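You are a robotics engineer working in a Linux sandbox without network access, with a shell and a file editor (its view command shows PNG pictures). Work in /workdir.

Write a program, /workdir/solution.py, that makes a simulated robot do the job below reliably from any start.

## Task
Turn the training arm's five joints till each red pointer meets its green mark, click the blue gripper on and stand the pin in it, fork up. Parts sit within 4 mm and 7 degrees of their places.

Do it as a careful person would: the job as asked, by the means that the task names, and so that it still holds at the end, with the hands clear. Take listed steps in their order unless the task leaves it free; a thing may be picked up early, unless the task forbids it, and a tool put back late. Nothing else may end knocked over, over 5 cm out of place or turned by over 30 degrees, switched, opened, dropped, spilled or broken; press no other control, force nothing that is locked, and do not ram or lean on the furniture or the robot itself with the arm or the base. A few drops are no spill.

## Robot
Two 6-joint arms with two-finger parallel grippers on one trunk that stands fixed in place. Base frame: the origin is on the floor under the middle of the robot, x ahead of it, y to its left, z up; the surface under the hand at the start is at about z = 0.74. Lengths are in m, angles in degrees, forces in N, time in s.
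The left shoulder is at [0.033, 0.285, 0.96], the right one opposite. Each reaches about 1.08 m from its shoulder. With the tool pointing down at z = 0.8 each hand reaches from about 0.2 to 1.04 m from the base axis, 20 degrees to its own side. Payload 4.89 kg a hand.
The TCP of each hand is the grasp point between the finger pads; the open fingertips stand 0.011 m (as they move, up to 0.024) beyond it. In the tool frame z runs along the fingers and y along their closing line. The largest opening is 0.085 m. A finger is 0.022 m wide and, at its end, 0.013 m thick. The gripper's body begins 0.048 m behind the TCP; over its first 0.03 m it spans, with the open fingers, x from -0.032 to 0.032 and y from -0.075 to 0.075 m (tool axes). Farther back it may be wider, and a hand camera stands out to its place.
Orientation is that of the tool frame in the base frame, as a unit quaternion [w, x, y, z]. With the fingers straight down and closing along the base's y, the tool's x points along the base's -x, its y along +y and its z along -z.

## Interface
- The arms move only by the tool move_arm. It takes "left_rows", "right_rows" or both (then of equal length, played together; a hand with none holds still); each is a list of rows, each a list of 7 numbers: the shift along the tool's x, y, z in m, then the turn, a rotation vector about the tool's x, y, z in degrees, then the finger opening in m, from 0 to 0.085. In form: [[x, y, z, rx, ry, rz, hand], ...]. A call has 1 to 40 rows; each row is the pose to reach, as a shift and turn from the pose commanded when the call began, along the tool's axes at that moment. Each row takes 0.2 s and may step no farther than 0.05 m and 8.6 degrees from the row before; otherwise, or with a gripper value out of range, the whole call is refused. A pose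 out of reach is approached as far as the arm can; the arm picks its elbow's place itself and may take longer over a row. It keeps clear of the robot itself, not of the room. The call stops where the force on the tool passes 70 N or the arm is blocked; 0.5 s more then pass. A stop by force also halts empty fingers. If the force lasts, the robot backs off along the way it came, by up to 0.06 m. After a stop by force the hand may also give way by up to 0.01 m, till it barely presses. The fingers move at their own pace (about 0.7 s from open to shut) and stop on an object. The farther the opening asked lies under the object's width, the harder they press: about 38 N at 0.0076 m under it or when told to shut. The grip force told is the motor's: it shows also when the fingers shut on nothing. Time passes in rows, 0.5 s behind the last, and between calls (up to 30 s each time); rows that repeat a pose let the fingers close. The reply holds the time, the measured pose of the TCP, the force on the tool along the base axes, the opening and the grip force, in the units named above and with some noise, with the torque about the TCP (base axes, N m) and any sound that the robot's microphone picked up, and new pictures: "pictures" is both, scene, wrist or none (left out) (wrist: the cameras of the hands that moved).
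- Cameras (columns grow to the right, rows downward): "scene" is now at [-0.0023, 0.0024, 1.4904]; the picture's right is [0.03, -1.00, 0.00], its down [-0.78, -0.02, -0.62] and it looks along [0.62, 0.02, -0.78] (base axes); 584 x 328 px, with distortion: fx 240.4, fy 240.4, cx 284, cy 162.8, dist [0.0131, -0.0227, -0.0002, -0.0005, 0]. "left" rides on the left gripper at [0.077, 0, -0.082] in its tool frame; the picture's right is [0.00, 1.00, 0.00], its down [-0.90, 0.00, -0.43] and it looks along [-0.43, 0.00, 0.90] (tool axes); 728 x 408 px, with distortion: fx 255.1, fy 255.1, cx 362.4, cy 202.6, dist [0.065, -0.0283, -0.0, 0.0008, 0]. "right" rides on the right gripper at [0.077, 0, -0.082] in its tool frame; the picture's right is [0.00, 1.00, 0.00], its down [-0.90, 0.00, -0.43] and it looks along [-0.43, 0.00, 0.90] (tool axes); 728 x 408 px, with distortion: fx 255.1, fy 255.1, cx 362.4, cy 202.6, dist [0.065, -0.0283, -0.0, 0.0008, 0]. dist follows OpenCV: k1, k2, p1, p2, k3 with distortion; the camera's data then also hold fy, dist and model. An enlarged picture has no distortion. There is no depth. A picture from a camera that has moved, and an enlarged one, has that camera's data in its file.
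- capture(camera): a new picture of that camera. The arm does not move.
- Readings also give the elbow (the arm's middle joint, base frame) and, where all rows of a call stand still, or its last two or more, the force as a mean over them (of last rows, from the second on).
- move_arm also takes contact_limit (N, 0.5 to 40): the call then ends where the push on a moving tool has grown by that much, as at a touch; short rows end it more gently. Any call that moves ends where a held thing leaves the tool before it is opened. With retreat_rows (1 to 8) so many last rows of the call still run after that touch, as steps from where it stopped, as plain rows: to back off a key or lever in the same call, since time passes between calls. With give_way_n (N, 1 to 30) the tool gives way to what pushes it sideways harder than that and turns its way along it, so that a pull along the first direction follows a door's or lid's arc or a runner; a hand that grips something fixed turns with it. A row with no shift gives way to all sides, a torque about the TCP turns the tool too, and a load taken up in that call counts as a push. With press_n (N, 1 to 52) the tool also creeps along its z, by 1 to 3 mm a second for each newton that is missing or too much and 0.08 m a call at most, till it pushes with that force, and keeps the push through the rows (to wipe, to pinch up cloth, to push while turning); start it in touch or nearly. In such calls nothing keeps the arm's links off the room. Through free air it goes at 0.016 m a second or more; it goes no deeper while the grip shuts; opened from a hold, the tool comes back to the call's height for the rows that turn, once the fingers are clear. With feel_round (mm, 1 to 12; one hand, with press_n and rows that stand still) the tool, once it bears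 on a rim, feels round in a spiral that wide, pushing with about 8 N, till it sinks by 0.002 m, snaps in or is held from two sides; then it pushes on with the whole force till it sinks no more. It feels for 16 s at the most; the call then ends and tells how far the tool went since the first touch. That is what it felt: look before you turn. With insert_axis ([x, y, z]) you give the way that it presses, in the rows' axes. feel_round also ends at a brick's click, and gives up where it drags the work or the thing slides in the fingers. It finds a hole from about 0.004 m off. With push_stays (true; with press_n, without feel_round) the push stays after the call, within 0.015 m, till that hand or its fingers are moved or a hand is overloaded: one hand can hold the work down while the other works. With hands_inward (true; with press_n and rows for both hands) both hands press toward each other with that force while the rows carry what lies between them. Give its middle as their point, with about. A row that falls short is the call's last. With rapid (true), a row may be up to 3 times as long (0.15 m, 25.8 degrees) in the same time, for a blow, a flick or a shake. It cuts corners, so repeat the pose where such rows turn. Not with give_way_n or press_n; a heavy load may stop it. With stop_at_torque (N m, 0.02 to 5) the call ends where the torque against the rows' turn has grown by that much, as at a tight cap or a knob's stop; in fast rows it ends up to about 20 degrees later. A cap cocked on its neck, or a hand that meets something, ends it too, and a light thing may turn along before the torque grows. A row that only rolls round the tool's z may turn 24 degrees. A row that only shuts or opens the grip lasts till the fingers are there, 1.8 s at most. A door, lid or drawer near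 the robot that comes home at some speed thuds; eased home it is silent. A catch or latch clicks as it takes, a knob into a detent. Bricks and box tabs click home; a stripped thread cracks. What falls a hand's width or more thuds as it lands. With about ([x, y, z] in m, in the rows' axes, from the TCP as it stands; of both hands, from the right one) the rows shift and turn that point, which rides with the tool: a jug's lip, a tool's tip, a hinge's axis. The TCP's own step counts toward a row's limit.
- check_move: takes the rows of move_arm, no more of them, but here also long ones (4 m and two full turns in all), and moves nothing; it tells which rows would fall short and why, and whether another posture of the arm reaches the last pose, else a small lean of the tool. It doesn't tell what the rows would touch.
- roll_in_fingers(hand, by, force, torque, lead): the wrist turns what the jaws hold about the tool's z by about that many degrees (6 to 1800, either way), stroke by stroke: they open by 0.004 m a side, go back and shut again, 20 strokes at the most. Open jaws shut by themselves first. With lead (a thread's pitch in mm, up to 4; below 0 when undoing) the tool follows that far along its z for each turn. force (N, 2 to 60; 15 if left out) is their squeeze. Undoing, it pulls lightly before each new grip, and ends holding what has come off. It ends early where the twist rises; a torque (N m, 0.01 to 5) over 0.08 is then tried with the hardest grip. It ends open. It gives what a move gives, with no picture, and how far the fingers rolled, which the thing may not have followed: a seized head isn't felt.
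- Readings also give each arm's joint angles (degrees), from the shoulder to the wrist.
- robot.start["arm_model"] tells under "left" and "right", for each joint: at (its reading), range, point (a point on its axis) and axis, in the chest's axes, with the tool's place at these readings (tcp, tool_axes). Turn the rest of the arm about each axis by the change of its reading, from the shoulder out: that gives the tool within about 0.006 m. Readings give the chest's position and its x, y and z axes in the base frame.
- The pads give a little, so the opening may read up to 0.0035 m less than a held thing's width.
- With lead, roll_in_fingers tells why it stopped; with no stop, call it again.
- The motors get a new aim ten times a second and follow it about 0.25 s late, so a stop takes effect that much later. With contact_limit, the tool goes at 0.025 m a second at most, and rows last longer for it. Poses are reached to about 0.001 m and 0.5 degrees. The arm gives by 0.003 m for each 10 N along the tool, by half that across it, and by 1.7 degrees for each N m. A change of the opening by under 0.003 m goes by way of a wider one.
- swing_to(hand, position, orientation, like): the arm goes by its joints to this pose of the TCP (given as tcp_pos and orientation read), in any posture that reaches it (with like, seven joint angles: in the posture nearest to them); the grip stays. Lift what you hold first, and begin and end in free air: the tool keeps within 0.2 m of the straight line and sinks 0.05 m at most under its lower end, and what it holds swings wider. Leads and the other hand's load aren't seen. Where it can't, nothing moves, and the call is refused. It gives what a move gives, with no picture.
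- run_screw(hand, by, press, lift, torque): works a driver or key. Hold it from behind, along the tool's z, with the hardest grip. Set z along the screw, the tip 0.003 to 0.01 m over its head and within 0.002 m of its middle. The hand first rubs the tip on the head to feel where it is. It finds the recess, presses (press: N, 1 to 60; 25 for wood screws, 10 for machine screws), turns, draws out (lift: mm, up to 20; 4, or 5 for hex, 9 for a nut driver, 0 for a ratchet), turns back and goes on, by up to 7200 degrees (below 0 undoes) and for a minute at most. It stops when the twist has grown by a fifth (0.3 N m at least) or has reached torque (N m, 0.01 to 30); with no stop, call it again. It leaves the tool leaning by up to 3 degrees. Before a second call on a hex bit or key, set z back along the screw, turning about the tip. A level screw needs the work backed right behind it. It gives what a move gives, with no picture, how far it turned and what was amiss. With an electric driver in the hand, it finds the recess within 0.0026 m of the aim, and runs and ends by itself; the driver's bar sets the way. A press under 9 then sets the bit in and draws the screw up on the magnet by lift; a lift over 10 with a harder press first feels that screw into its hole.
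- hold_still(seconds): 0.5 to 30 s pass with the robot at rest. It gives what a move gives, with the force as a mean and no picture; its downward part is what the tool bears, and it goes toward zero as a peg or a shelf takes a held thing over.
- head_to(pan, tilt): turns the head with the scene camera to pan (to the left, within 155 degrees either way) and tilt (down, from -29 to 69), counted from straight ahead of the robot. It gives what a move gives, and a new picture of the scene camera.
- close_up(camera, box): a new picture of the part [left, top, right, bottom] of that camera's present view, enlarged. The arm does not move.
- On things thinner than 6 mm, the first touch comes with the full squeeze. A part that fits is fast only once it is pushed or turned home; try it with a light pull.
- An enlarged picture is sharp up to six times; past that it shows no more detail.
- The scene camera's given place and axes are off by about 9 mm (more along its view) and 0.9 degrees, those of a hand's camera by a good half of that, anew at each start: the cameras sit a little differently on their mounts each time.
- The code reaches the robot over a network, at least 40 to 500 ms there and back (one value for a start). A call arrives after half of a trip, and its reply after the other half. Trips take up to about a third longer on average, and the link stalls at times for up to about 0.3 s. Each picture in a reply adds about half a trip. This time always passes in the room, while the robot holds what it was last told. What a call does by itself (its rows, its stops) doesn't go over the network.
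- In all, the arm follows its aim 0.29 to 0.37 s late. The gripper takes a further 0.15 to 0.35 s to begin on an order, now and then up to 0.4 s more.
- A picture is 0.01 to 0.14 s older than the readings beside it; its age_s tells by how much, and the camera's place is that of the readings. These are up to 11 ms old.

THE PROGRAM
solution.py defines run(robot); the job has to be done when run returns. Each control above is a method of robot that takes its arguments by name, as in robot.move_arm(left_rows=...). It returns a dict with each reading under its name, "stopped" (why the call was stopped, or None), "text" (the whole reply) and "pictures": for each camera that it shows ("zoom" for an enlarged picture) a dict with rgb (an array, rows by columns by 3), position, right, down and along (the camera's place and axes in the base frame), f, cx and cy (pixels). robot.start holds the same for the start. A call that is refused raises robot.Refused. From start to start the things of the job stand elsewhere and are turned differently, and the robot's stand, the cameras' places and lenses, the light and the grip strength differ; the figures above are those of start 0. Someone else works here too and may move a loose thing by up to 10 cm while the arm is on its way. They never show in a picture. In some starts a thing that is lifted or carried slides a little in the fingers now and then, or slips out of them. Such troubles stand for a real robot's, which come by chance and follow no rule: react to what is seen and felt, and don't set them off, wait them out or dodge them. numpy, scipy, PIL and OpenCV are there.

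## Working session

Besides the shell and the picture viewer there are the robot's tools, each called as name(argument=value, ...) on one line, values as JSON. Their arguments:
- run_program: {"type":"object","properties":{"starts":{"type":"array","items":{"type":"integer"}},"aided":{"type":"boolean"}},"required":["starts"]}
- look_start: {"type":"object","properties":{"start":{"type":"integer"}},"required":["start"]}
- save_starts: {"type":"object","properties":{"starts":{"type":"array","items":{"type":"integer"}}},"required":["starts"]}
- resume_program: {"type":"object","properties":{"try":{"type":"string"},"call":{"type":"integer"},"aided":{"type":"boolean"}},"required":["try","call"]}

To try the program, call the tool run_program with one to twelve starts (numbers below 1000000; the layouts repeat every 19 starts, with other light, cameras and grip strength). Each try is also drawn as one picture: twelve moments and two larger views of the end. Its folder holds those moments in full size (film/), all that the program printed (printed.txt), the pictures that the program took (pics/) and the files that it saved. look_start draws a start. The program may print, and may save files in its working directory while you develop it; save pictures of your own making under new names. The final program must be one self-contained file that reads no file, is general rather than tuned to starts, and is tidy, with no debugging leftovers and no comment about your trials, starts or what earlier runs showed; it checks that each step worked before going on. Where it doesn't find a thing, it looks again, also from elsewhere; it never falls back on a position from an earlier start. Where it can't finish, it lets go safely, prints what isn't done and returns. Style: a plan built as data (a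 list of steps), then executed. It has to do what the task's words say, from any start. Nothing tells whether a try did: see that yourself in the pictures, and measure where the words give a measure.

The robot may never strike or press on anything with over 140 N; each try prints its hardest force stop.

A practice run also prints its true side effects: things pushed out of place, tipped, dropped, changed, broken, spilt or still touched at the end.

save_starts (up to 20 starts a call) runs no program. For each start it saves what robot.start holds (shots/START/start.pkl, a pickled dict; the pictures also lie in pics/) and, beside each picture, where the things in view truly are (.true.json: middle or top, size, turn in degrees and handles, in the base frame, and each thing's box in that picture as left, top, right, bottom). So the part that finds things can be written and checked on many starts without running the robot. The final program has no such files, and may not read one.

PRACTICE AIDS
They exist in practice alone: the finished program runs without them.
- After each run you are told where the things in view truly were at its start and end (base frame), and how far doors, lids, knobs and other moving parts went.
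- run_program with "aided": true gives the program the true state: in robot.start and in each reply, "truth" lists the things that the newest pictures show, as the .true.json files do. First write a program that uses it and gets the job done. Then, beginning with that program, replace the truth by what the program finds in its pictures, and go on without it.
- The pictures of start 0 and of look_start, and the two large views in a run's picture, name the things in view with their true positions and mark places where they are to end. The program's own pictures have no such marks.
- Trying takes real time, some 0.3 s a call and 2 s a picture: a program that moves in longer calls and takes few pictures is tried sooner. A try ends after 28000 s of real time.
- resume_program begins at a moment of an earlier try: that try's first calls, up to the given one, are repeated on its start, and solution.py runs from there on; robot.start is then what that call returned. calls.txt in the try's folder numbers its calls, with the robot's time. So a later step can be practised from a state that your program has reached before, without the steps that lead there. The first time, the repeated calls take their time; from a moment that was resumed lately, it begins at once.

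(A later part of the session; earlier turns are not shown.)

```bash
cd /workdir && ls && cat build.sh && wc -l src/*.py && cat src/a_shapes.py
```

```text
build.sh
dev
pics
runs
shots
solution.py
src
start0
tab.py
#!/bin/sh
cd /workdir
cat src/*.py "$@" > solution.py
python3 -c "import ast;ast.parse(open('solution.py').read())" && wc -l solution.py
  287 src/a_shapes.py
  234 src/b_vision.py
  151 src/c_find.py
  239 src/d_hand.py
  785 src/e_job.py
 1696 total
"""Turn the training arm to its marks, click the blue gripper on and stand the pin in it.

Things are measured by fitting their outlines to the edges in enlarged pictures.
Poses are 4 x 4 matrices in metres; shapes are given in millimetres.
"""
from collections import Counter, namedtuple
from dataclasses import dataclass
from functools import cache
from itertools import islice, product

import cv2
import numpy as np
from numpy.linalg import inv, norm
from scipy.optimize import least_squares
from scipy.sparse.csgraph import dijkstra
from scipy.spatial.transform import Rotation


class Stuck(Exception):
    """A step cannot be carried out."""


# ---------------------------------------------------------------- poses

X, Y, Z = np.eye(3)
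MM = 0.001


def shift(offset):
    pose = np.eye(4)
    pose[:3, 3] = offset
    return pose


def pose_of(vector):
    """The pose for a shift followed by a rotation vector in degrees."""
    pose = shift(vector[:3])
    pose[:3, :3] = cv2.Rodrigues(np.radians(np.array(vector[3:], float)))[0]
    return pose


def vector_of(pose):
    return np.r_[pose[:3, 3], np.degrees(Rotation.from_matrix(pose[:3, :3]).as_rotvec())]


def turn(axis, degrees):
    return pose_of([0, 0, 0, *(axis * degrees)])


def moved(pose, points):
    return np.asarray(points, float) @ pose[:3, :3].T + pose[:3, 3]


def apart(a, b):
    """Distance and angle between two poses."""
    step = vector_of(inv(a) @ b)
    return norm(step[:3]), norm(step[3:])


def line(start, end, step=0.02, degrees=5.0):
    """Poses along the straight way from start to end, without the start."""
    way = vector_of(inv(start) @ end)
    count = int(max(1, np.ceil(norm(way[:3]) / step), np.ceil(norm(way[3:]) / degrees)))
    return [start @ pose_of(way * k / count) for k in range(1, count + 1)]


def backed(tool, distance):
    return tool @ shift(-distance * Z)


def tilt_of(tool):
    """Degrees by which a tool leans from pointing straight down."""
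    return np.degrees(np.arccos(np.clip(-tool[2, 2], -1, 1)))


DOWN = turn(Y, 180)


def awkwardness(tools):
    """How far tool poses are from the handiest: straight down, with the camera towards the robot."""
    return max(map(tilt_of, tools)) + sum(0.1 * tilt_of(tool) + 0.05 * apart(DOWN, tool)[1] for tool in tools)


# ---------------------------------------------------------------- shapes

# A solid is the unit cylinder or cube under an affine map. `edges` names those that show well:
# "side", "top", "foot" and, only where they stand against the background, "outline".
# "arch" keeps only those on a cylinder's -x half. `bevel` is the radius to which a cuboid's edges are rounded.
Solid = namedtuple("Solid", "round map edges bevel")


def _solid(is_round, half_x, half_y, low, high, edges, at, bevel=0.0):
    stretch = np.diag([half_x * MM, half_y * MM, (high - low) / 2 * MM, 1])
    return Solid(is_round, shift(np.r_[at, (low + high) / 2] * MM) @ stretch, edges.split(), bevel * MM)


def cylinder(radius, low, high, edges="", at=(0, 0)):
    return _solid(True, radius, radius, low, high, edges, at)


def cuboid(half_x, half_y, low, high, edges="", at=(0, 0), bevel=0.0):
    return _solid(False, half_x, half_y, low, high, edges, at, bevel)


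def placed(solids, pose):
    return [solid._replace(map=pose @ solid.map) for solid in solids]


def surface(solids, spacing=0.006):
    """Points spread over the solids' surfaces."""
    clouds = []
    for solid in solids:
        counts = np.ceil(2 * norm(solid.map[:3, :3], axis=0) / spacing).astype(int) + 1
        grid = np.stack(np.meshgrid(*(np.linspace(-1, 1, n) for n in counts)), -1).reshape(-1, 3)
        grid = grid[np.abs(grid).max(1) == 1]
        if solid.round:
            grid[:, :2] *= (np.abs(grid[:, :2]).max(1) / (norm(grid[:, :2], axis=1) + 1e-9))[:, None]
        clouds.append(moved(solid.map, grid))
    return np.vstack(clouds)


def _housing(radius, dial, height):
    solids = [cylinder(radius, -14, 15, "side"), cylinder(dial, 15, 18.6, "top foot"),
              cylinder(radius - 4, -18, -14)]
    return placed(solids, shift(height * MM * Z) @ turn(Y, 90))


def _hub(radius):
    return placed([cylinder(radius, -16, 15, "side"), cylinder(radius - 4, 15, 20)], turn(Y, 90))


def _prong(x):
    plate = [cylinder(5.5, x - 2, x + 2, "side top foot arch"), cylinder(1.4, x - 2, x + 2, "top foot")]
    return [cuboid(2, 5.5, 52, 62.4, "side", (x, 0))] + placed(plate, shift(0.0624 * Z) @ turn(Y, 90))


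# The training arm from the base plate outwards; x of a link runs along its hinge.
LINKS = [
    [cuboid(64.5, 64.5, 0, 8.2, "top"), cylinder(47.9, 8, 20, "top"), cylinder(31, 20, 40),
     cylinder(14, 40, 80)]
    + [cylinder(4.65, 8.2, 13.6, "side outline", at) for at in product((-53, 53), repeat=2)],
    _housing(25, 36.8, 0),
    _hub(23) + [cylinder(14, 0, 120, "side")] + _housing(22, 33.9, 120),
    _hub(20) + [cylinder(12, 0, 120, "side")] + _housing(19, 30.9, 120),
    _hub(17) + [cylinder(12.5, 0, 33, "side"), cylinder(18.5, 33, 36, "top foot"),
                cylinder(11, 36, 44, "side")],
    [cuboid(10.3, 16.8, 44.1, 57.7, "outline", bevel=1.6), cuboid(6, 6, 58, 67, "outline", bevel=1.1)],
]
JOINTS = ["turret", "shoulder", "elbow", "wrist", "flange"]
SHOULDER_HEIGHT = 0.0959
# Joint angles count from where the pointer meets its mark. The leaflet's first picture
# serves as the first guess at them.
LEAFLET_ANGLES = (-45.0, 60.0, -60.0, 120.0, 90.0)
MARKS = np.zeros(5)


def link_poses(base, angles):
    turret = base @ turn(Z, angles[0] + 180) @ shift(SHOULDER_HEIGHT * Z)
    upper = turret @ shift((0.04, 0, 0)) @ turn(X, angles[1] - 30)
    fore = upper @ shift((0.04, 0, 0.12)) @ turn(X, angles[2] + 150)
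    wrist = fore @ shift((0.04, 0, 0.12)) @ turn(X, angles[3] - 120)
    return [base, turret, upper, fore, wrist, wrist @ turn(Z, angles[4])]


def arm_solids(base, angles, links=range(6)):
    poses = link_poses(base, angles)
    return [solid for k in links for solid in placed(LINKS[k], poses[k])]


# How a thing is gripped: its widths across x and y (0 where it is not), the height above which
# the fingertips stay, the leans of the tool from its z, and how far the tips reach past that axis.
Grip = namedtuple("Grip", "widths pinch leans bites")


@dataclass(eq=False)
class Part:
    name: str
    solids: list
    size: tuple        # of the box round it, which stands on its origin
    seat: np.ndarray   # its place on the flange
    depth: float       # how far it sinks into that
    clicks: bool
    grip: Grip
    rests: list        # the ways it can lie on a table, the usual one first

    def middle(self, pose):
        return moved(pose, self.size[2] / 2 * Z)


GRIPPER = Part(
    "blue gripper",
    [cuboid(20.9, 12.4, 0, 21.8, "outline", bevel=1.3), cuboid(12.25, 10.3, 21.8, 37.3, "side top"),
     cuboid(3.3, 5.8, 21.8, 27.6, "side top", (15.5, 0)),
     cuboid(3.3, 5.8, 21.8, 27.6, "side top", (-15.5, 0)), cylinder(7.8, 37.3, 37.32, "top")],
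    (0.0418, 0.0248, 0.0373), shift(0.058 * Z) @ turn(Z, 90), 0.009, True,
    Grip((0.042, 0.025), 0.005, range(-180, 180, 15), (0.014, 0.008, 0.002)),
    [np.eye(4), pose_of([0, 0.015, 0.0122, 90, 0, 0]), pose_of([-0.015, 0, 0.0207, 0, 90, 0]),
     pose_of([0, 0, 0.0373, 180, 0, 0])])
PIN = Part(
    "pin",
    [cylinder(6, 1, 16.5, "side foot"), cylinder(9, 16.9, 20.7, "side top foot"),
     cylinder(6.6, 23, 28, "side"), cylinder(8.8, 30.3, 37.7, "side top foot"),
     cylinder(5.5, 40, 47, "side"), cylinder(8.7, 48.5, 52, "side foot")] + _prong(5.5) + _prong(-5.5),
    (0.018, 0.018, 0.068), GRIPPER.seat @ shift(0.022 * Z), 0.0155, False,
    Grip((0.018, 0.018), 0.028, range(-90, 91, 15), (0.014, 0.006, 0.003, 0.001)),
    [np.eye(4), pose_of([-0.034, 0, 0.009, 0, 90, 0]) @ turn(Z, 90)])

# Where the training arm is gripped: a link, a frame on that, and the grip in that frame.
Handle = namedtuple("Handle", "link frame grip")
FOREARM_GRIP = Grip((0.024, 0), 0.052, np.r_[-120:-59:7.5, 60:121:7.5], (0.014, 0.009))
FOREARM = [Handle(3, np.eye(4), FOREARM_GRIP),
           Handle(3, shift(0.01 * Z) @ turn(Z, 40), FOREARM_GRIP),
           Handle(4, turn(Y, 90), Grip((0, 0.034), -0.01, range(-75, 76, 15), (0.012,)))]
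FLANGE = [Handle(5, np.eye(4), Grip((0.021, 0.034), 0.042, range(-90, 91, 15), (0.014,)))]
CAPPED_FLANGE = [Handle(5, GRIPPER.seat, GRIPPER.grip)]
STROKES = (65, 65, 65, 65, 100)   # the most that each joint is turned with one grip

HOLES = (0, -30, 30)
HOLE_FLOOR = 0.004
BLOCK = [cuboid(49.9, 30, 0, 18, "side top")] + [
    cylinder(6.5, 18, 18.02, "top", (x, 0)) for x in HOLES[1:]]


def fingertip(opening):
    """How far the fingertips stand beyond the TCP."""
    return 0.011 + 0.013 * np.sqrt(max(0.0, 1 - (opening / 0.085) ** 2))


def finger_solids(opening):
    half, tip = opening / 2 / MM, fingertip(opening) / MM
    return [solid for side in (-1, 1) for solid in (
        cuboid(11, 6.5, tip - 36, tip, at=(0, side * (half + 6.5))),
        cuboid(15, 16, -60, tip - 36, at=(0, side * (half + 16))))]


# The gripper's body, its stem, the hand camera and the plug opposite.
HAND_BODY = [cuboid(32, 75, -90, -48), cuboid(42, 42, -200, -80), cuboid(36, 22, -125, -70, at=(72, 0)),
             cuboid(16, 20, -122, -80, at=(-52, 0))]
BENCH = [(0.2, 0.45, 0.74), (0.2, -0.5, 0.74), (1.05, 0, 0.74), (0.9, 0, 1.0)]
TRUNK = [cuboid(90, 150, 800, 1550)]


Grasp = namedtuple("Grasp", "tool width doubt")


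def grasps(grip, twist=0.0):
    """Tool poses in the frame of the gripped thing; narrow and deep ones are least in doubt."""
    for yaw, lean, bite in product((0, 90, 180, 270), grip.leans, grip.bites):
        width = grip.widths[1 - yaw // 90 % 2]
        if width:
            height = grip.pinch + np.abs(turn(Y, lean)[2, [2, 0]]) @ (bite, 0.011)
            tool = shift(height * Z) @ turn(Z, yaw + twist) @ turn(Y, lean) @ DOWN
            yield Grasp(backed(tool, fingertip(width) - bite), width, 400 * width - 3000 * bite)


def is_lying(pose):
    return abs(pose[2, 2]) < 0.5


def roll_of(pose):
    """By how many degrees a lying thing has rolled from having one of its sides up."""
    return (np.degrees(np.arctan2(pose[2, 1], pose[2, 0])) + 45) % 90 - 45 if is_lying(pose) else 0.0


def is_upright(pose):
    return pose[2, 2] > 0.99


def footprint(part, pose):
    """A frame under the middle of the part as it lies, in the part's own frame, and the part's size along it."""
    middle = shift(part.size[2] / 2 * Z) @ turn(Z, roll_of(pose))
    upward = (pose @ middle)[2, :3]
    order = np.roll(range(3), 2 - np.abs(upward).argmax())
    axes, size = np.eye(4), np.array(part.size)[order]
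    axes[:3, :3] = np.eye(3)[:, order] * np.sign(upward[order[2]]) ** np.array([1, 0, 1])
    return middle @ axes @ shift(-size[2] / 2 * Z), size


def part_grasps(part, pose):
    """The part's usual grasps, and makeshift ones across whatever sides of it stand upright."""
    yield from grasps(part.grip, roll_of(pose))
    frame, size = footprint(part, pose)
    for grasp, share in product(grasps(Grip(size.tolist()[:2], 0.003, range(-60, 61, 15), (0.008,))), (0, -0.3, 0.3)):
        aside = np.cross(grasp.tool[:3, 1], Z) * size * share
        yield Grasp(frame @ shift(aside) @ grasp.tool, grasp.width, grasp.doubt + 60 + 50 * abs(share))
```

```bash
cd /workdir && cat src/b_vision.py
```

```text
# ---------------------------------------------------------------- fitting shapes to pictures

def _strokes(start, end, size, step):
    """Points along a straight edge, short of its corners, and their direction."""
    start, end = np.array(start, float), np.array(end, float)
    count = max(2, int(norm((end - start) * size) / step))
    margin = min(0.15, 1 / count)
    return start + np.outer(np.linspace(margin, 1 - margin, count), end - start), np.tile(end - start, (count, 1))


def edge_points(solid, eye, step):
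    """The edges of a solid that face the eye: points and tangents in its unit coordinates."""
    eye = moved(inv(solid.map), eye)
    size = norm(solid.map[:3, :3], axis=0)
    found = [(np.zeros((0, 3)), np.zeros((0, 3)))]
    if solid.round:
        if "side" in solid.edges and norm(eye[:2]) > 1.05:
            for sign in (-1, 1):
                a = np.arctan2(eye[1], eye[0]) + sign * np.arccos(1 / norm(eye[:2]))
                found.append(_strokes([np.cos(a), np.sin(a), -1], [np.cos(a), np.sin(a), 1], size, step))
        a = np.linspace(0, 2 * np.pi, max(12, int(2 * np.pi * size[0] / step)), endpoint=False)
        ring = np.c_[np.cos(a), np.sin(a), 0 * a]
        wall = ring @ eye > 1
        for name, end in (("top", 1), ("foot", -1)):
            face = eye[2] * end > 1
            seen = (wall | face) & (name in solid.edges) | (wall ^ face) & ("outline" in solid.edges)
            found.append((ring[seen] + end * Z, np.cross(Z, ring[seen])))
        if "arch" in solid.edges:
            found = [(points[points[:, 0] < 0], tangents[points[:, 0] < 0]) for points, tangents in found]
    else:
        core = 1 - solid.bevel / size
        for axis, u, v in product(range(3), (-1, 1), (-1, 1)):
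            signs, along = np.roll([0.0, u, v], axis), np.eye(3)[axis] * core
            faces = np.sum(signs * eye > core)
            name = ("foot", "side", "top")[int(signs[2]) + 1]
            if faces and name in solid.edges or faces == 1 and "outline" in solid.edges:
                across = np.abs(np.cross(along, (eye - signs * core) * size))
                middle = signs * (core + (1 - core) * across / norm(across))
                found.append(_strokes(middle - along, middle + along, size, step))
    return np.vstack([f[0] for f in found]), np.vstack([f[1] for f in found])


def in_the_way(points, eye, solids):
    """The indices of the solids that may lie between the eye and the points."""
    maps = np.array([solid.map for solid in solids])
    radii, towards = norm(maps[:, :3, :3], axis=(1, 2)), maps[:, :3, 3] - eye
    rays = (points - eye) / norm(points - eye, axis=1, keepdims=True)
    ahead = np.max(rays @ towards.T, axis=0, initial=0)
    return np.flatnonzero((towards ** 2).sum(1) - ahead ** 2 < radii ** 2)


def hidden(points, eye, solids, owners=-1):
    """Which points lie behind a solid other than their owner."""
    behind = np.zeros(len(points), bool)
    length = norm(points - eye, axis=1)
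    for index in in_the_way(points, eye, solids):
        solid = solids[index]
        unit = inv(solid.map)
        origin, rays = moved(unit, eye), (points - eye) @ unit[:3, :3].T + 1e-12
        first, second = (-1 - origin) / rays, (1 - origin) / rays
        enter, leave = np.minimum(first, second), np.maximum(first, second)
        if solid.round:
            a, b = (rays[:, :2] ** 2).sum(1), rays[:, :2] @ origin[:2]
            root = np.sqrt(np.maximum(b * b - a * (origin[:2] @ origin[:2] - 1), 0))
            enter[:, :2], leave[:, :2] = ((-b - root) / a)[:, None], ((-b + root) / a)[:, None]
        enter, leave = enter.max(1), leave.min(1)
        behind |= (enter < leave) & (leave > 0) & (enter < 1 - 0.0004 / length) & (owners != index)
    return behind


def camera_pose(picture):
    pose = shift(picture["position"])
    pose[:3, :3] = Rotation.from_matrix(
        np.column_stack([picture[axis] for axis in ("right", "down", "along")])).as_matrix()
    return pose


Edges = namedtuple("Edges", "owner unit pixel normal scale")


class View:
    """An enlarged picture. `mount` corrects its camera's given pose; `cover` are solids in the way."""

    def __init__(self, picture, mount, cover=()):
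        self.rgb = np.ascontiguousarray(picture["rgb"])
        self.focal, self.centre = picture["f"], np.array([picture["cx"], picture["cy"]]) - 0.5
        self.given, self.cover = camera_pose(picture), list(cover)
        self.pose = self.given @ pose_of(mount)
        self.tones = np.sqrt(self.rgb.astype(np.float32) * 255)
        self.soft = cv2.GaussianBlur(self.tones, (0, 0), 0.9)
        self.flows = {}

    def pixels(self, points):
        local = (points - self.pose[:3, 3]) @ self.pose[:3, :3]
        return local[..., :2] / np.maximum(local[..., 2:], 1e-3) * self.focal + self.centre

    def scale(self, points):
        """Pixels per metre at the points."""
        return self.focal / np.maximum((points - self.pose[:3, 3]) @ self.pose[:3, 2], 1e-3)

    def on_level(self, pixels, height):
        """Where the rays through the pixels meet a level plane."""
        flat = (np.asarray(pixels, float) - self.centre) / self.focal
        rays = flat @ self.pose[:3, :2].T + self.pose[:3, 2]
        return self.pose[:3, 3] + rays * (height - self.pose[2, 3]) / np.minimum(rays[..., 2:], -1e-3)

    def inside(self, pixels):
        return ((pixels > 4) & (pixels < np.array(self.rgb.shape[1::-1]) - 5)).all(-1)

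    def edges(self, solids, step):
        """The solids' edges as they would show in this picture."""
        eye = self.pose[:3, 3]
        found = {k: edge_points(solid, eye, step) for k, solid in enumerate(solids) if solid.edges}
        owner = np.concatenate([np.full(len(points), k) for k, (points, _) in found.items()])
        unit, tangent = map(np.vstack, zip(*found.values()))
        points = on_solids(solids, owner, unit)
        pixel = self.pixels(points)
        along = self.pixels(on_solids(solids, owner, unit + 0.01 * tangent)) - pixel
        normal = along[:, ::-1] * (-1, 1) / (norm(along, axis=1, keepdims=True) + 1e-12)
        seen = self.inside(pixel) & ~hidden(points, eye, solids + self.cover, owner)
        return Edges(owner[seen], unit[seen], pixel[seen], normal[seen], self.scale(points)[seen])

    def nearest(self, edges, reach):
        """For each edge point, the offset in pixels to the likeliest edge in the picture, and its weight."""
        reach = np.maximum(reach * edges.scale, 2.0)[:, None]
        steps = np.arange(-np.ceil(reach.max()) - 2, np.ceil(reach.max()) + 3)
        across = edges.pixel[:, None] + steps[:, None] * edges.normal[:, None]
        along = (edges.normal[:, ::-1] * (1, -1))[:, None]
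        profile = sum(sampled(self.soft, across + k * along) for k in (-2, 0, 2)) / 3
        slope = norm(profile[:, 2:] - profile[:, :-2], axis=2)
        before, at, after = slope[:, :-2], slope[:, 1:-1], slope[:, 2:]
        offset = steps[2:-2] + 0.5 * (before - after) / np.minimum(before - 2 * at + after, -1e-6)
        peak = (at >= before) & (at > after) & (at > 6) & (np.abs(offset) < reach)
        merit = np.where(peak, np.sqrt(at) * np.exp(-(steps[2:-2] / reach) ** 2), 0)
        best = np.arange(len(merit)), merit.argmax(1)
        return np.where(peak, offset, 0)[best], np.where(peak, np.minimum(at / 25, 1), 0)[best]

    def flow(self, blur):
        """The direction of the picture's edges as a doubled angle, of length 1 where they are clear."""
        if blur not in self.flows:
            soft = cv2.GaussianBlur(self.tones, (0, 0), 0.8 * blur + 0.5)
            gx, gy = (cv2.Sobel(soft, -1, *order) * blur / 4 for order in ((1, 0), (0, 1)))
            xx, yy, xy = (gx * gx).sum(2), (gy * gy).sum(2), (gx * gy).sum(2)
            self.flows[blur] = np.dstack([xx - yy, 2 * xy]) / (xx + yy + 15 ** 2)[..., None]
        return self.flows[blur]

    def best_slide(self, edges, span, grain):
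        """The slide in pixels, within span, that lays the edges best on the picture's, and its score."""
        if len(edges.pixel) < 10:
            return np.zeros(2), 0.0
        scale = np.median(edges.scale)
        blur = max(1, int(grain * scale))
        steps = np.arange(-int(span * scale / blur), int(span * scale / blur) + 1) * float(blur)
        slides = np.stack(np.meshgrid(steps, steps), -1).reshape(-1, 2)
        some = np.linspace(0, len(edges.pixel) - 1, min(len(edges.pixel), 250)).astype(int)
        nx, ny = edges.normal[some].T
        flow = sampled(self.flow(blur), edges.pixel[some, None] + slides, cv2.BORDER_CONSTANT)
        scores = np.einsum("psk,kp->s", flow, np.array([nx * nx - ny * ny, 2 * nx * ny])) / len(some)
        return slides[scores.argmax()], float(scores.max())


def sampled(image, pixels, border=cv2.BORDER_REPLICATE):
    return cv2.remap(image, pixels.astype(np.float32), None, cv2.INTER_LINEAR, borderMode=border)


def on_solids(solids, owner, unit):
    maps = np.array([solid.map for solid in solids])[owner]
    return np.einsum("nij,nj->ni", maps[:, :3, :3], unit) + maps[:, :3, 3]


FINE = (0.003, 0.002, 0.0015, 0.001, 0.0007)
WIDER = (0.006, 0.004) + FINE


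def fit(model, spread, views, spans=(), reaches=FINE, step=0.002):
    """The changes, of about the given spread, with which model(changes) matches the views best.

    The model returns solids and may move the views' cameras. Each of the spans first
    slides the whole outline by up to that far; the reaches then bound the search per point.
    """
    spread = np.array(spread, float)
    free = np.flatnonzero(spread)
    changes = np.zeros(len(spread))
    for span, reach in [(span, 0.003) for span in spans] + [(0, reach) for reach in reaches]:
        solids = model(changes)
        matches = []
        for view in views:
            edges = view.edges(solids, step)
            if len(edges.pixel):
                if span:
                    edges = edges._replace(pixel=edges.pixel + view.best_slide(edges, span, span / 20)[0])
                offset, weight = view.nearest(edges, reach)
                matches.append((view, edges, edges.pixel + offset[:, None] * edges.normal, weight))
        if not matches:
            break

        def misses(trial):
            shapes = model(trial)
            return np.concatenate([
                ((view.pixels(on_solids(shapes, e.owner, e.unit)) - target) * e.normal).sum(1) / e.scale
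                for view, e, target, _ in matches])

        miss, strength = misses(changes), np.concatenate([match[3] for match in matches])
        slopes = np.column_stack([misses(changes + nudge) - miss for nudge in np.diag(spread / 1000)[free]]) * 1000
        prior, move = changes[free] / spread[free], np.zeros(len(free))
        for _ in range(6):
            weight = strength / (1 + ((miss + slopes @ move) / (span / 2 or reach / 3)) ** 2) ** 2 / MM ** 2
            move = -np.linalg.solve(slopes.T @ (slopes * weight[:, None]) + np.eye(len(free)),
                                    slopes.T @ (weight * miss) + prior)
        changes[free] += move * spread[free]
    model(changes)
    return changes


def support(solids, views, others=(), least=0.0):
    """The share of the solids' visible edges that the pictures bear out; low if they hardly show.

    At the least, that share of all their edges counts as visible.
    """
    hits, count = [], 0
    for view in views:
        edges = view.edges(solids + unlined(others), 0.0015)
        count += least and sum(len(edge_points(solid, view.pose[:3, 3], 0.0015)[0]) for solid in solids)
        if len(edges.pixel):
            offset, weight = view.nearest(edges, 0.001)
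            hits += list((weight > 0) & (np.abs(offset) < np.maximum(0.0005 * edges.scale, 0.8)))
    return sum(hits) / (max(len(hits), least * count) + 10)


def unlined(solids):
    """The solids as mere cover, with no edges to match."""
    return [solid._replace(edges=[]) for solid in solids]
```

```bash
cd /workdir && cat src/c_find.py
```

```text
# ---------------------------------------------------------------- finding things

BENCH_GREEN = (0.345, 0.44, 0.365)


def colour_mask(view, colour):
    """The pixels of that colour in a wide view, with the colours balanced on the green of the bench."""
    rgb = cv2.GaussianBlur(view.rgb.astype(np.float32), (0, 0), 0.6)
    green = rgb[..., 1] ** 2 / (rgb[..., 0] * rgb[..., 2] + 400)
    rgb *= BENCH_GREEN / np.median(rgb[green >= np.percentile(green, 80)], axis=0)
    hue, saturation, value = cv2.split(cv2.cvtColor(rgb, cv2.COLOR_RGB2HSV))
    bench = (2 * rgb[..., 1] > 1.09 * (rgb[..., 0] + rgb[..., 2])) & (hue > 70) & (hue < 180)
    return {"orange": (hue > 5) & (hue < 42) & (saturation > 0.38),
            "blue": (hue > 192) & (hue < 250) & (saturation > 0.35),
            "black": ~bench & (saturation < 0.4) & (value < 0.33), "bench": bench}[colour]


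def silhouette(view, solids, height):
    """The pixels in which the solids hide the level at that height, and a rim round them."""
    rows, columns = view.rgb.shape[:2]
    pixels = np.stack(np.meshgrid(np.arange(0, columns, 2), np.arange(0, rows, 2)), -1)
    mask = hidden(view.on_level(pixels.reshape(-1, 2), height), view.pose[:3, 3], solids)
    return cv2.dilate(cv2.resize(mask.reshape(pixels.shape[:2]).astype(np.uint8), (columns, rows)), np.ones((5, 5))) > 0


def spots(view, colour, height, least, most):
    """Where patches of that colour and about that size lie, if they are at that height."""
    mask = cv2.morphologyEx(colour_mask(view, colour).astype(np.uint8), cv2.MORPH_CLOSE, np.ones((3, 3)))
    _, _, stats, centres = cv2.connectedComponentsWithStats(mask)
    places = view.on_level(centres[1:], height)
    sizes = np.sqrt(stats[1:, cv2.CC_STAT_AREA]) / view.scale(places)
    return places[(sizes > least) & (sizes < most)]


def specks(view, height, known):
    """Places on a level where something small and full of corners lies amid the green, the loneliest first."""
    span = int(0.03 * view.scale(view.on_level(view.centre, height)))
    red, green, blue = cv2.split(view.soft)
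    free = (~silhouette(view, known + view.cover, height - 0.01)).astype(np.float32)
    window = (3 * span, 3 * span)
    share = cv2.blur(free * (green > np.maximum(red, blue) + 3), window) / (cv2.blur(free, window) + 0.02)
    gx, gy = (cv2.Sobel(green, -1, *order) * free for order in ((1, 0), (0, 1)))
    xx, yy, xy = (cv2.GaussianBlur(term, (0, 0), span / 2) for term in (gx * gx, gy * gy, gx * gy))
    corners = (xx + yy - np.hypot(xx - yy, 2 * xy)) * free * (share > 0.5)
    rows, columns = np.nonzero((corners == cv2.dilate(corners, np.ones((2 * span, 2 * span)))) & (corners > 150))
    return view.on_level(np.c_[columns, rows][np.argsort(-share[rows, columns])], height)


def changes_since(before, now, height, known):
    """Places on a level where two pictures from one place differ, the clearest first."""
    pixels = np.stack(np.meshgrid(*map(np.arange, now.rgb.shape[1::-1])), -1)
    then = sampled(before.soft, before.pixels(now.on_level(pixels, height)))
    then *= np.median(now.soft / (then + 1), (0, 1))
    near = np.ones((3, 3))
    gap = np.maximum(now.soft - cv2.dilate(then, near), cv2.erode(then, near) - now.soft).max(2)
    gap = cv2.GaussianBlur(np.clip(gap, 0, 30) * ~silhouette(now, known, height - 0.01), (0, 0), 4)
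    rows, columns = np.nonzero((gap == cv2.dilate(gap, np.ones((25, 25)))) & (gap > 3))
    return now.on_level(np.c_[columns, rows][np.argsort(-gap[rows, columns])], height)


def likeliest(view, solids, poses, span, others=()):
    """The poses, each slid on its level by up to span to suit the picture, the best first."""
    rated = []
    for pose in poses:
        edges = view.edges(placed(solids, pose) + unlined(others), span / 8)
        slide, score = view.best_slide(edges, span, span / 12)
        foot = pose[:3, 3]
        rated.append((score, shift(view.on_level(view.pixels(foot) + slide, foot[2]) - foot) @ pose))
    return [pose for score, pose in sorted(rated, key=lambda pair: -pair[0]) if score > 0]


def fitted(solids, pose, views, spread, others=(), frame=None, **options):
    """The pose that suits the views best. The spread applies along and about the frame's axes."""
    frame = shift(pose[:3, 3]) if frame is None else frame

    def changed(changes):
        return frame @ pose_of(changes) @ inv(frame) @ pose

    return changed(fit(lambda changes: placed(solids, changed(changes)) + unlined(others), spread, views,
                       step=0.001, **options))


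ON_LEVEL = (0.004, 0.004, 0, 0, 0, 6)
FAINT, FAIR, SURE = 0.28, 0.48, 0.6   # shares of a thing's edges that show
IN_SIGHT = 0.5                        # the share of a loose thing's edges that should not be hidden


def best_of(solids, poses, views, others, least=0.0):
    """The pose that the views bear out best, and how well."""
    matches = [(pose, support(placed(solids, pose), views, others, least)) for pose in poses]
    return max(matches, key=lambda match: match[1], default=(None, 0.0))


def rolled(pose, view, others, step):
    """The pin's pose turned about its own axis to suit the picture."""
    poses = [fitted(PIN.solids, pose @ turn(Z, roll), [view], (0, 0, 0, 0, 0, 0.7 * step), others, pose)
             for roll in sorted(range(-90, 90, step), key=abs)]
    return best_of(PIN.solids, poses, [view], others)[0]


def best_match(view, solids, poses, span, others=()):
    """The best pose on the level near one of the given, and how well the picture bears it out."""
    likely = likeliest(view, solids, poses, span, others)[:3 + len(poses) // 20]
    poses = [fitted(solids, pose, [view], ON_LEVEL, others) for pose in likely]
    if solids is PIN.solids:
        poses += [rolled(pose, view, others, 30) for pose in poses if is_lying(pose)]
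    return best_of(solids, poses, [view], others, IN_SIGHT)


def propped(part, pose, views, others):
    """The pose refitted in height and tilt too, as the part may rest on the edge of something."""
    middle = shift(part.middle(pose))
    for _ in range(2):
        pose = fitted(part.solids, pose, views, (0.002, 0.002, 0.004, 5, 5, 5), others, middle, reaches=WIDER)
    return pose


def turned_about(place, rest=np.eye(4), whole=360):
    return [shift(place) @ turn(Z, yaw) @ rest for yaw in range(0, whole, 12)]


def arm_guesses(view, table):
    """Poses of the training arm's base, taking each orange patch for its shoulder's cap."""
    cap = moved(link_poses(np.eye(4), LEAFLET_ANGLES)[2], (0.02, 0, 0))
    return [shift(spot) @ turn(Z, yaw) @ shift(-cap)
            for spot in spots(view, "orange", table + cap[2], 0.008, 0.05) for yaw in range(-36, 37, 12)]


def leaflet_walls(view, bench, table, known):
    """Points on upright walls over and behind the lower edges of tall, bright things such as the leaflets."""
    light = cv2.blur(view.rgb.mean(2), (3, 3))
    rows, columns = np.nonzero(((bench[5:-3] > bench[4:-4]) & (light[:-8] > 1.15 * light[8:]))[:, ::4])
    feet = view.on_level(np.c_[4 * columns, rows + 5], table)
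    feet = feet[~hidden(feet, view.pose[:3, 3], known)]
    walls = feet[:, None] + np.outer(np.arange(0, 0.3, 0.015), Z)
    if len(walls):
        walls = walls[sampled(bench, view.pixels(walls[:, 1:12])).mean(1) < 0.1]
    in_a_row = (norm(walls[:, None, 0] - walls[:, 0], axis=2) < 0.05).sum(1) > 4
    behind = [walls[in_a_row][::3, ::2] + depth * X for depth in (0.06, 0.12, 0.18)]
    return np.vstack([wall.reshape(-1, 3) for wall in [walls[in_a_row]] + behind])


def surroundings(view, base, known):
    """Points on the leaflets and on a wall along the far edge of the bench."""
    bench, table = cv2.medianBlur(colour_mask(view, "bench").astype(np.uint8), 5), base[2, 3]
    far_edge = view.on_level(np.c_[np.arange(bench.shape[1]), bench.argmax(0)][bench.any(0)], table)
    far = max(np.percentile(far_edge[:, 0], 70) if len(far_edge) else 0, base[0, 3] + 0.3) - 0.01
    back_wall = list(product([far], np.arange(-0.7, 0.9, 0.03), table + np.arange(0, 0.6, 0.03)))
    return np.vstack([leaflet_walls(view, bench, table, known), back_wall])
```

```bash
cd /workdir && cat src/d_hand.py
```

```text
# ---------------------------------------------------------------- the robot

class Camera:
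    """One of the robot's cameras, with the correction of its mount found so far."""

    def __init__(self, robot, name):
        self.robot, self.name = robot, name
        self.lens = robot.start["pictures"][name]
        self.mount = np.zeros(6)
        self.base = None   # the training arm's base plate as this camera places it, once calibrated

    def enlarged(self, given, points, margin, cover=()):
        """A View of the points and a margin in metres round them, from the camera's given pose."""
        local = moved(inv(given @ pose_of(self.mount)), np.reshape(points, (-1, 3)))
        depth = np.maximum(local[:, 2:], 0.03)
        focal, size = self.lens["f"], np.array(self.lens["rgb"].shape[1::-1])
        pixels = local[:, :2] / depth * focal + (self.lens["cx"], self.lens["cy"])
        low, high = (pixels - margin * focal / depth).min(0), (pixels + margin * focal / depth).max(0)
        extent = size * np.clip(((high - low) / size).max(), 1 / 6, 1)
        corner = np.clip((low + high - extent) / 2, 0, size - extent)
        reply = self.robot.close_up(camera=self.name, box=[int(v) for v in np.r_[corner, corner + extent]])
        return View(reply["pictures"]["zoom"], self.mount, cover)


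class Head(Camera):
    def __init__(self, robot):
        super().__init__(robot, "scene")
        self.given = camera_pose(self.lens)

    def face(self, pan, tilt):
        self.given = camera_pose(self.robot.head_to(pan=pan, tilt=tilt)["pictures"]["scene"])

    def view(self, points, margin):
        return self.enlarged(self.given, points, margin)


class Hand(Camera):
    """An arm with its gripper and camera."""

    WIDE = 0.085
    EMPTY = 0.008
    REAL_JOINTS = [0, 1, 3, 4, 5, 6]
    EASY = np.array([(-120, -80, 14, 15, 25, -168), (120, 100, 155, 235, 155, 168)])
    LINK_RADIUS = 0.06
    GIVE = np.array([0.00015, 0.00015, 0.0003])

    def __init__(self, robot, name):
        super().__init__(robot, name)
        model = robot.start["arm_model"][name]
        chest = shift(robot.start["chest position"])
        chest[:3, :3] = np.transpose(robot.start["chest axes"])
        self.rest, self.range, self.points, self.axes = (
            np.array(model[key], float)[self.REAL_JOINTS] for key in ("at", "range", "point", "axis"))
        self.points, self.axes = moved(chest, self.points), self.axes @ chest[:3, :3].T
        self.tool = shift(model["tcp"])
        self.tool[:3, :3] = Rotation.from_matrix(np.transpose(model["tool_axes"])).as_matrix()
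        self.tool = chest @ self.tool
        self.sounds = []
        self.note(robot.start)
        self.aim, self.opening = self.pose, self.WIDE
        self.eye = inv(self.pose) @ camera_pose(self.lens)
        self.home = shift((0.36, np.sign(self.points[0, 1]) * 0.55, 1.17)) @ DOWN
        self.load = None   # (part, its pose in the tool's frame)

    def note(self, reply):
        w, x, y, z = reply[self.name + "_orientation"]
        self.pose = shift(reply[self.name + "_tcp_pos"])
        self.pose[:3, :3] = Rotation.from_quat([x, y, z, w]).as_matrix()
        self.joints = np.array(reply[self.name + "_joint angles"], float)[self.REAL_JOINTS]
        self.force = np.array(reply[self.name + "_contact_force"], float)
        self.width = reply[self.name + "_width"]
        self.rested = False
        for text in reply["text"].splitlines():
            if text.startswith("heard:"):
                self.sounds += text[6:].replace(",", " ").split()

    # kinematics

    def forward(self, joints):
        """The tool's pose, and a point on each joint's axis with that axis."""
        pose, points, axes = np.eye(4), [], []
        for point, axis, angle in zip(self.points, self.axes, joints - self.rest):
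            points.append(pose[:3, :3] @ point + pose[:3, 3])
            axes.append(pose[:3, :3] @ axis)
            about = turn(axis, angle)
            about[:3, 3] = point - about[:3, :3] @ point
            pose = pose @ about
        return pose @ self.tool, np.array(points), np.array(axes)

    def solve(self, goal, near=None):
        """Joint angles that reach the goal, or None."""
        joints = (self.rest if near is None else near).copy()
        for _ in range(25):
            tool, points, axes = self.forward(joints)
            miss = np.r_[goal[:3, 3] - tool[:3, 3], 0.3 * cv2.Rodrigues(goal[:3, :3] @ tool[:3, :3].T)[0].ravel()]
            if norm(miss) < 1e-4:
                return joints
            slopes = np.vstack([np.cross(axes, tool[:3, 3] - points).T, 0.3 * axes.T])
            step = np.degrees(np.linalg.solve(slopes.T @ slopes + 1e-4 * np.eye(6), slopes.T @ miss))
            joints = joints + step * min(1, 25 / np.abs(step).max())
            joints[5] = (joints[5] + 180) % 360 - 180
            joints[:5] = np.clip(joints[:5], *self.range[:5].T)
        return None

    def is_easy(self, joints):
        return joints is not None and (joints > self.EASY[0]).all() and (joints < self.EASY[1]).all()

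    def room(self, joints, solids, obstacles, floor, spare=0.0):
        """The least gap from the obstacles or the floor to these solids on the tool, or to the rest of
        the hand and arm grown by spare."""
        tool, points, axes = self.forward(joints)
        local = moved(inv(tool), obstacles)
        local = np.vstack([local[(np.abs(local + 0.08 * Z) < 0.17).all(1)], (1, 1, 1)])
        gaps = []
        for index, solid in enumerate(HAND_BODY + solids):
            half, upward = norm(solid.map[:3, :3], axis=0), (tool @ solid.map)[2]
            offsets = np.abs((local - solid.map[:3, 3]) @ (solid.map[:3, :3] / half)) - half
            gap = min(np.sqrt((np.maximum(offsets, 0) ** 2).sum(1).min()), upward[3] - np.abs(upward[:3]).sum() - floor)
            gaps.append(gap - spare * (index < len(HAND_BODY)))
        corner = points[4] + (points[5] - points[4]) @ axes[4] * axes[4]
        bends = [*points[2:5], corner, corner + 0.04 * tool[:3, 2]]
        for a, b in zip(bends, bends[1:]):
            a = a + 0.02 * (a - b) / norm(a - b)
            share = np.clip((obstacles - a) @ (b - a) / ((b - a) @ (b - a)), 0, 1)
            gap = min(norm(obstacles - a - share[:, None] * (b - a), axis=1).min(), a[2] - floor, b[2] - floor)
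            gaps.append(gap - self.LINK_RADIUS - spare)
        return min(*gaps, 0.04)

    def has_room(self, joints, least, *among):
        return self.is_easy(joints) and self.room(joints, *among) > least

    def span(self, start, end):
        """How long the even way between two sets of joint angles is, with a degree counted as 5 mm."""
        tools = [self.forward(joints)[0] for joints in np.linspace(start, end, 5)]
        return 4 * (np.array([apart(a, b) for a, b in zip(tools, tools[1:])]) * (1, 0.005)).max() + 1e-6

    def detours(self, pose, joints):
        """Joint angles of places to pass through near a pose: drawn back, raised or moved aside."""
        poses = [shift(up * Z) @ backed(pose, back) for back, up in (
            (0.04, 0), (0.08, 0), (0.15, 0), (0, 0.06), (0, 0.13), (0, 0.21), (0.1, 0.2))]
        poses += [shift(side * axis + up * Z) @ pose
                  for axis, side, up in product((X, Y), (-0.07, 0.07), (0.01, 0.18))]
        found = [self.solve(via, joints) for via in poses]
        return [via for via in found if via is not None] + [joints - (0, lift, 0, 0, 0, 0) for lift in (5, 12, 22)]

    def allowed(self, stops):
        """Whether the robot finds the way from here through these joint angles clear of its own body."""
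        stops = [self.joints, *stops]
        way = [joints for a, b in zip(stops, stops[1:]) for joints in np.linspace(a, b, 2 + int(self.span(a, b) / 0.2))[1:]]
        rows = self.rows([self.forward(joints)[0] for joints in way[:40]])
        try:
            return "fall short" not in self.robot.check_move(**{self.name + "_rows": rows})["text"]
        except self.robot.Refused:
            return False

    # motion

    def rows(self, poses):
        return [[*map(float, vector_of(inv(self.aim) @ pose)), float(self.opening)] for pose in poses]

    def follow(self, poses, **options):
        """Play the poses; False if the move was stopped or fell short."""
        self.sounds = []
        for first in range(0, len(poses), 40):
            some = poses[first:first + 40]
            reply = self.robot.move_arm(**{self.name + "_rows": self.rows(some)}, **options)
            self.note(reply)
            if reply["stopped"] or apart(self.pose, some[-1])[0] > 0.012:
                self.aim = self.pose
                return False
            self.aim = some[-1]
        return True

    def glide(self, goal, step=0.015, **options):
        """Go straight to the goal, keeping the offset by which the arm now follows its aim."""
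        return self.follow(line(self.aim, self.aim @ inv(self.pose) @ goal, step), **options)

    def nudge(self, goal, ahead=np.eye(4)):
        """Make up for most of the way from the measured pose to the goal, plus a step ahead; then rest."""
        aim = ahead @ self.aim @ pose_of(0.6 * vector_of(inv(self.pose) @ goal))
        self.follow(line(self.aim, aim, 0.005, 2) + [aim] * 3)

    def settle(self, goal, within=0.0005):
        """Bring the measured pose onto a goal in free air."""
        if apart(self.pose, goal)[0] > 0.003:
            self.glide(goal, 0.005)
        for _ in range(4):
            distance, angle = apart(self.pose, goal)
            if distance < within and angle < 0.4:
                break
            self.nudge(goal)

    def relax(self, free_force):
        """Give way until the hand no longer pushes on what it grips."""
        for _ in range(3):
            push = (self.force - free_force) @ self.pose[:3, :3]
            if norm(push) < 2:
                break
            self.follow([self.aim @ shift(np.clip(push * self.GIVE, -0.003, 0.003))] * 4)

    def set_fingers(self, opening):
        opening = float(np.clip(opening, 0, self.WIDE))
        if opening != self.opening:
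            self.opening = opening
            self.follow([self.aim])

    def pause(self, seconds=0.5):
        self.note(self.robot.hold_still(seconds=seconds))
        self.rested = True

    def blindness(self, hold):
        """By how many degrees the camera looks too nearly along the axis of a thing held like this."""
        sight = moved(hold, self.eye[:3, 3]) - hold[:3, 3]
        return max(0.0, 40 - np.degrees(np.arccos(abs(sight[2]) / norm(sight))))

    def carrying(self, pose):
        """The tool's pose that has its load at the given pose."""
        return pose @ inv(self.load[1])

    def outline(self):
        """The solids that ride on the tool."""
        return finger_solids(self.width) + (placed(self.load[0].solids, self.load[1]) if self.load else [])

    # looking

    def viewpoint(self, target, distance, bearing, slant):
        """The tool's pose that has the target in the camera's picture, clear of the fingers,
        seen along a bearing and slant degrees off plumb."""
        sight = self.eye @ turn(X, 13)
        tool = turn(Z, bearing) @ turn(Y, np.degrees(np.arccos(sight[2, 2])) - slant) @ DOWN
        eye = tool @ sight
        return shift(target - distance * eye[:3, 2] - eye[:3, 3]) @ tool

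    def view(self, points, margin):
        if not self.rested:
            self.pause()
        return self.enlarged(self.pose @ self.eye, points, margin, placed(finger_solids(self.width), self.pose))
```

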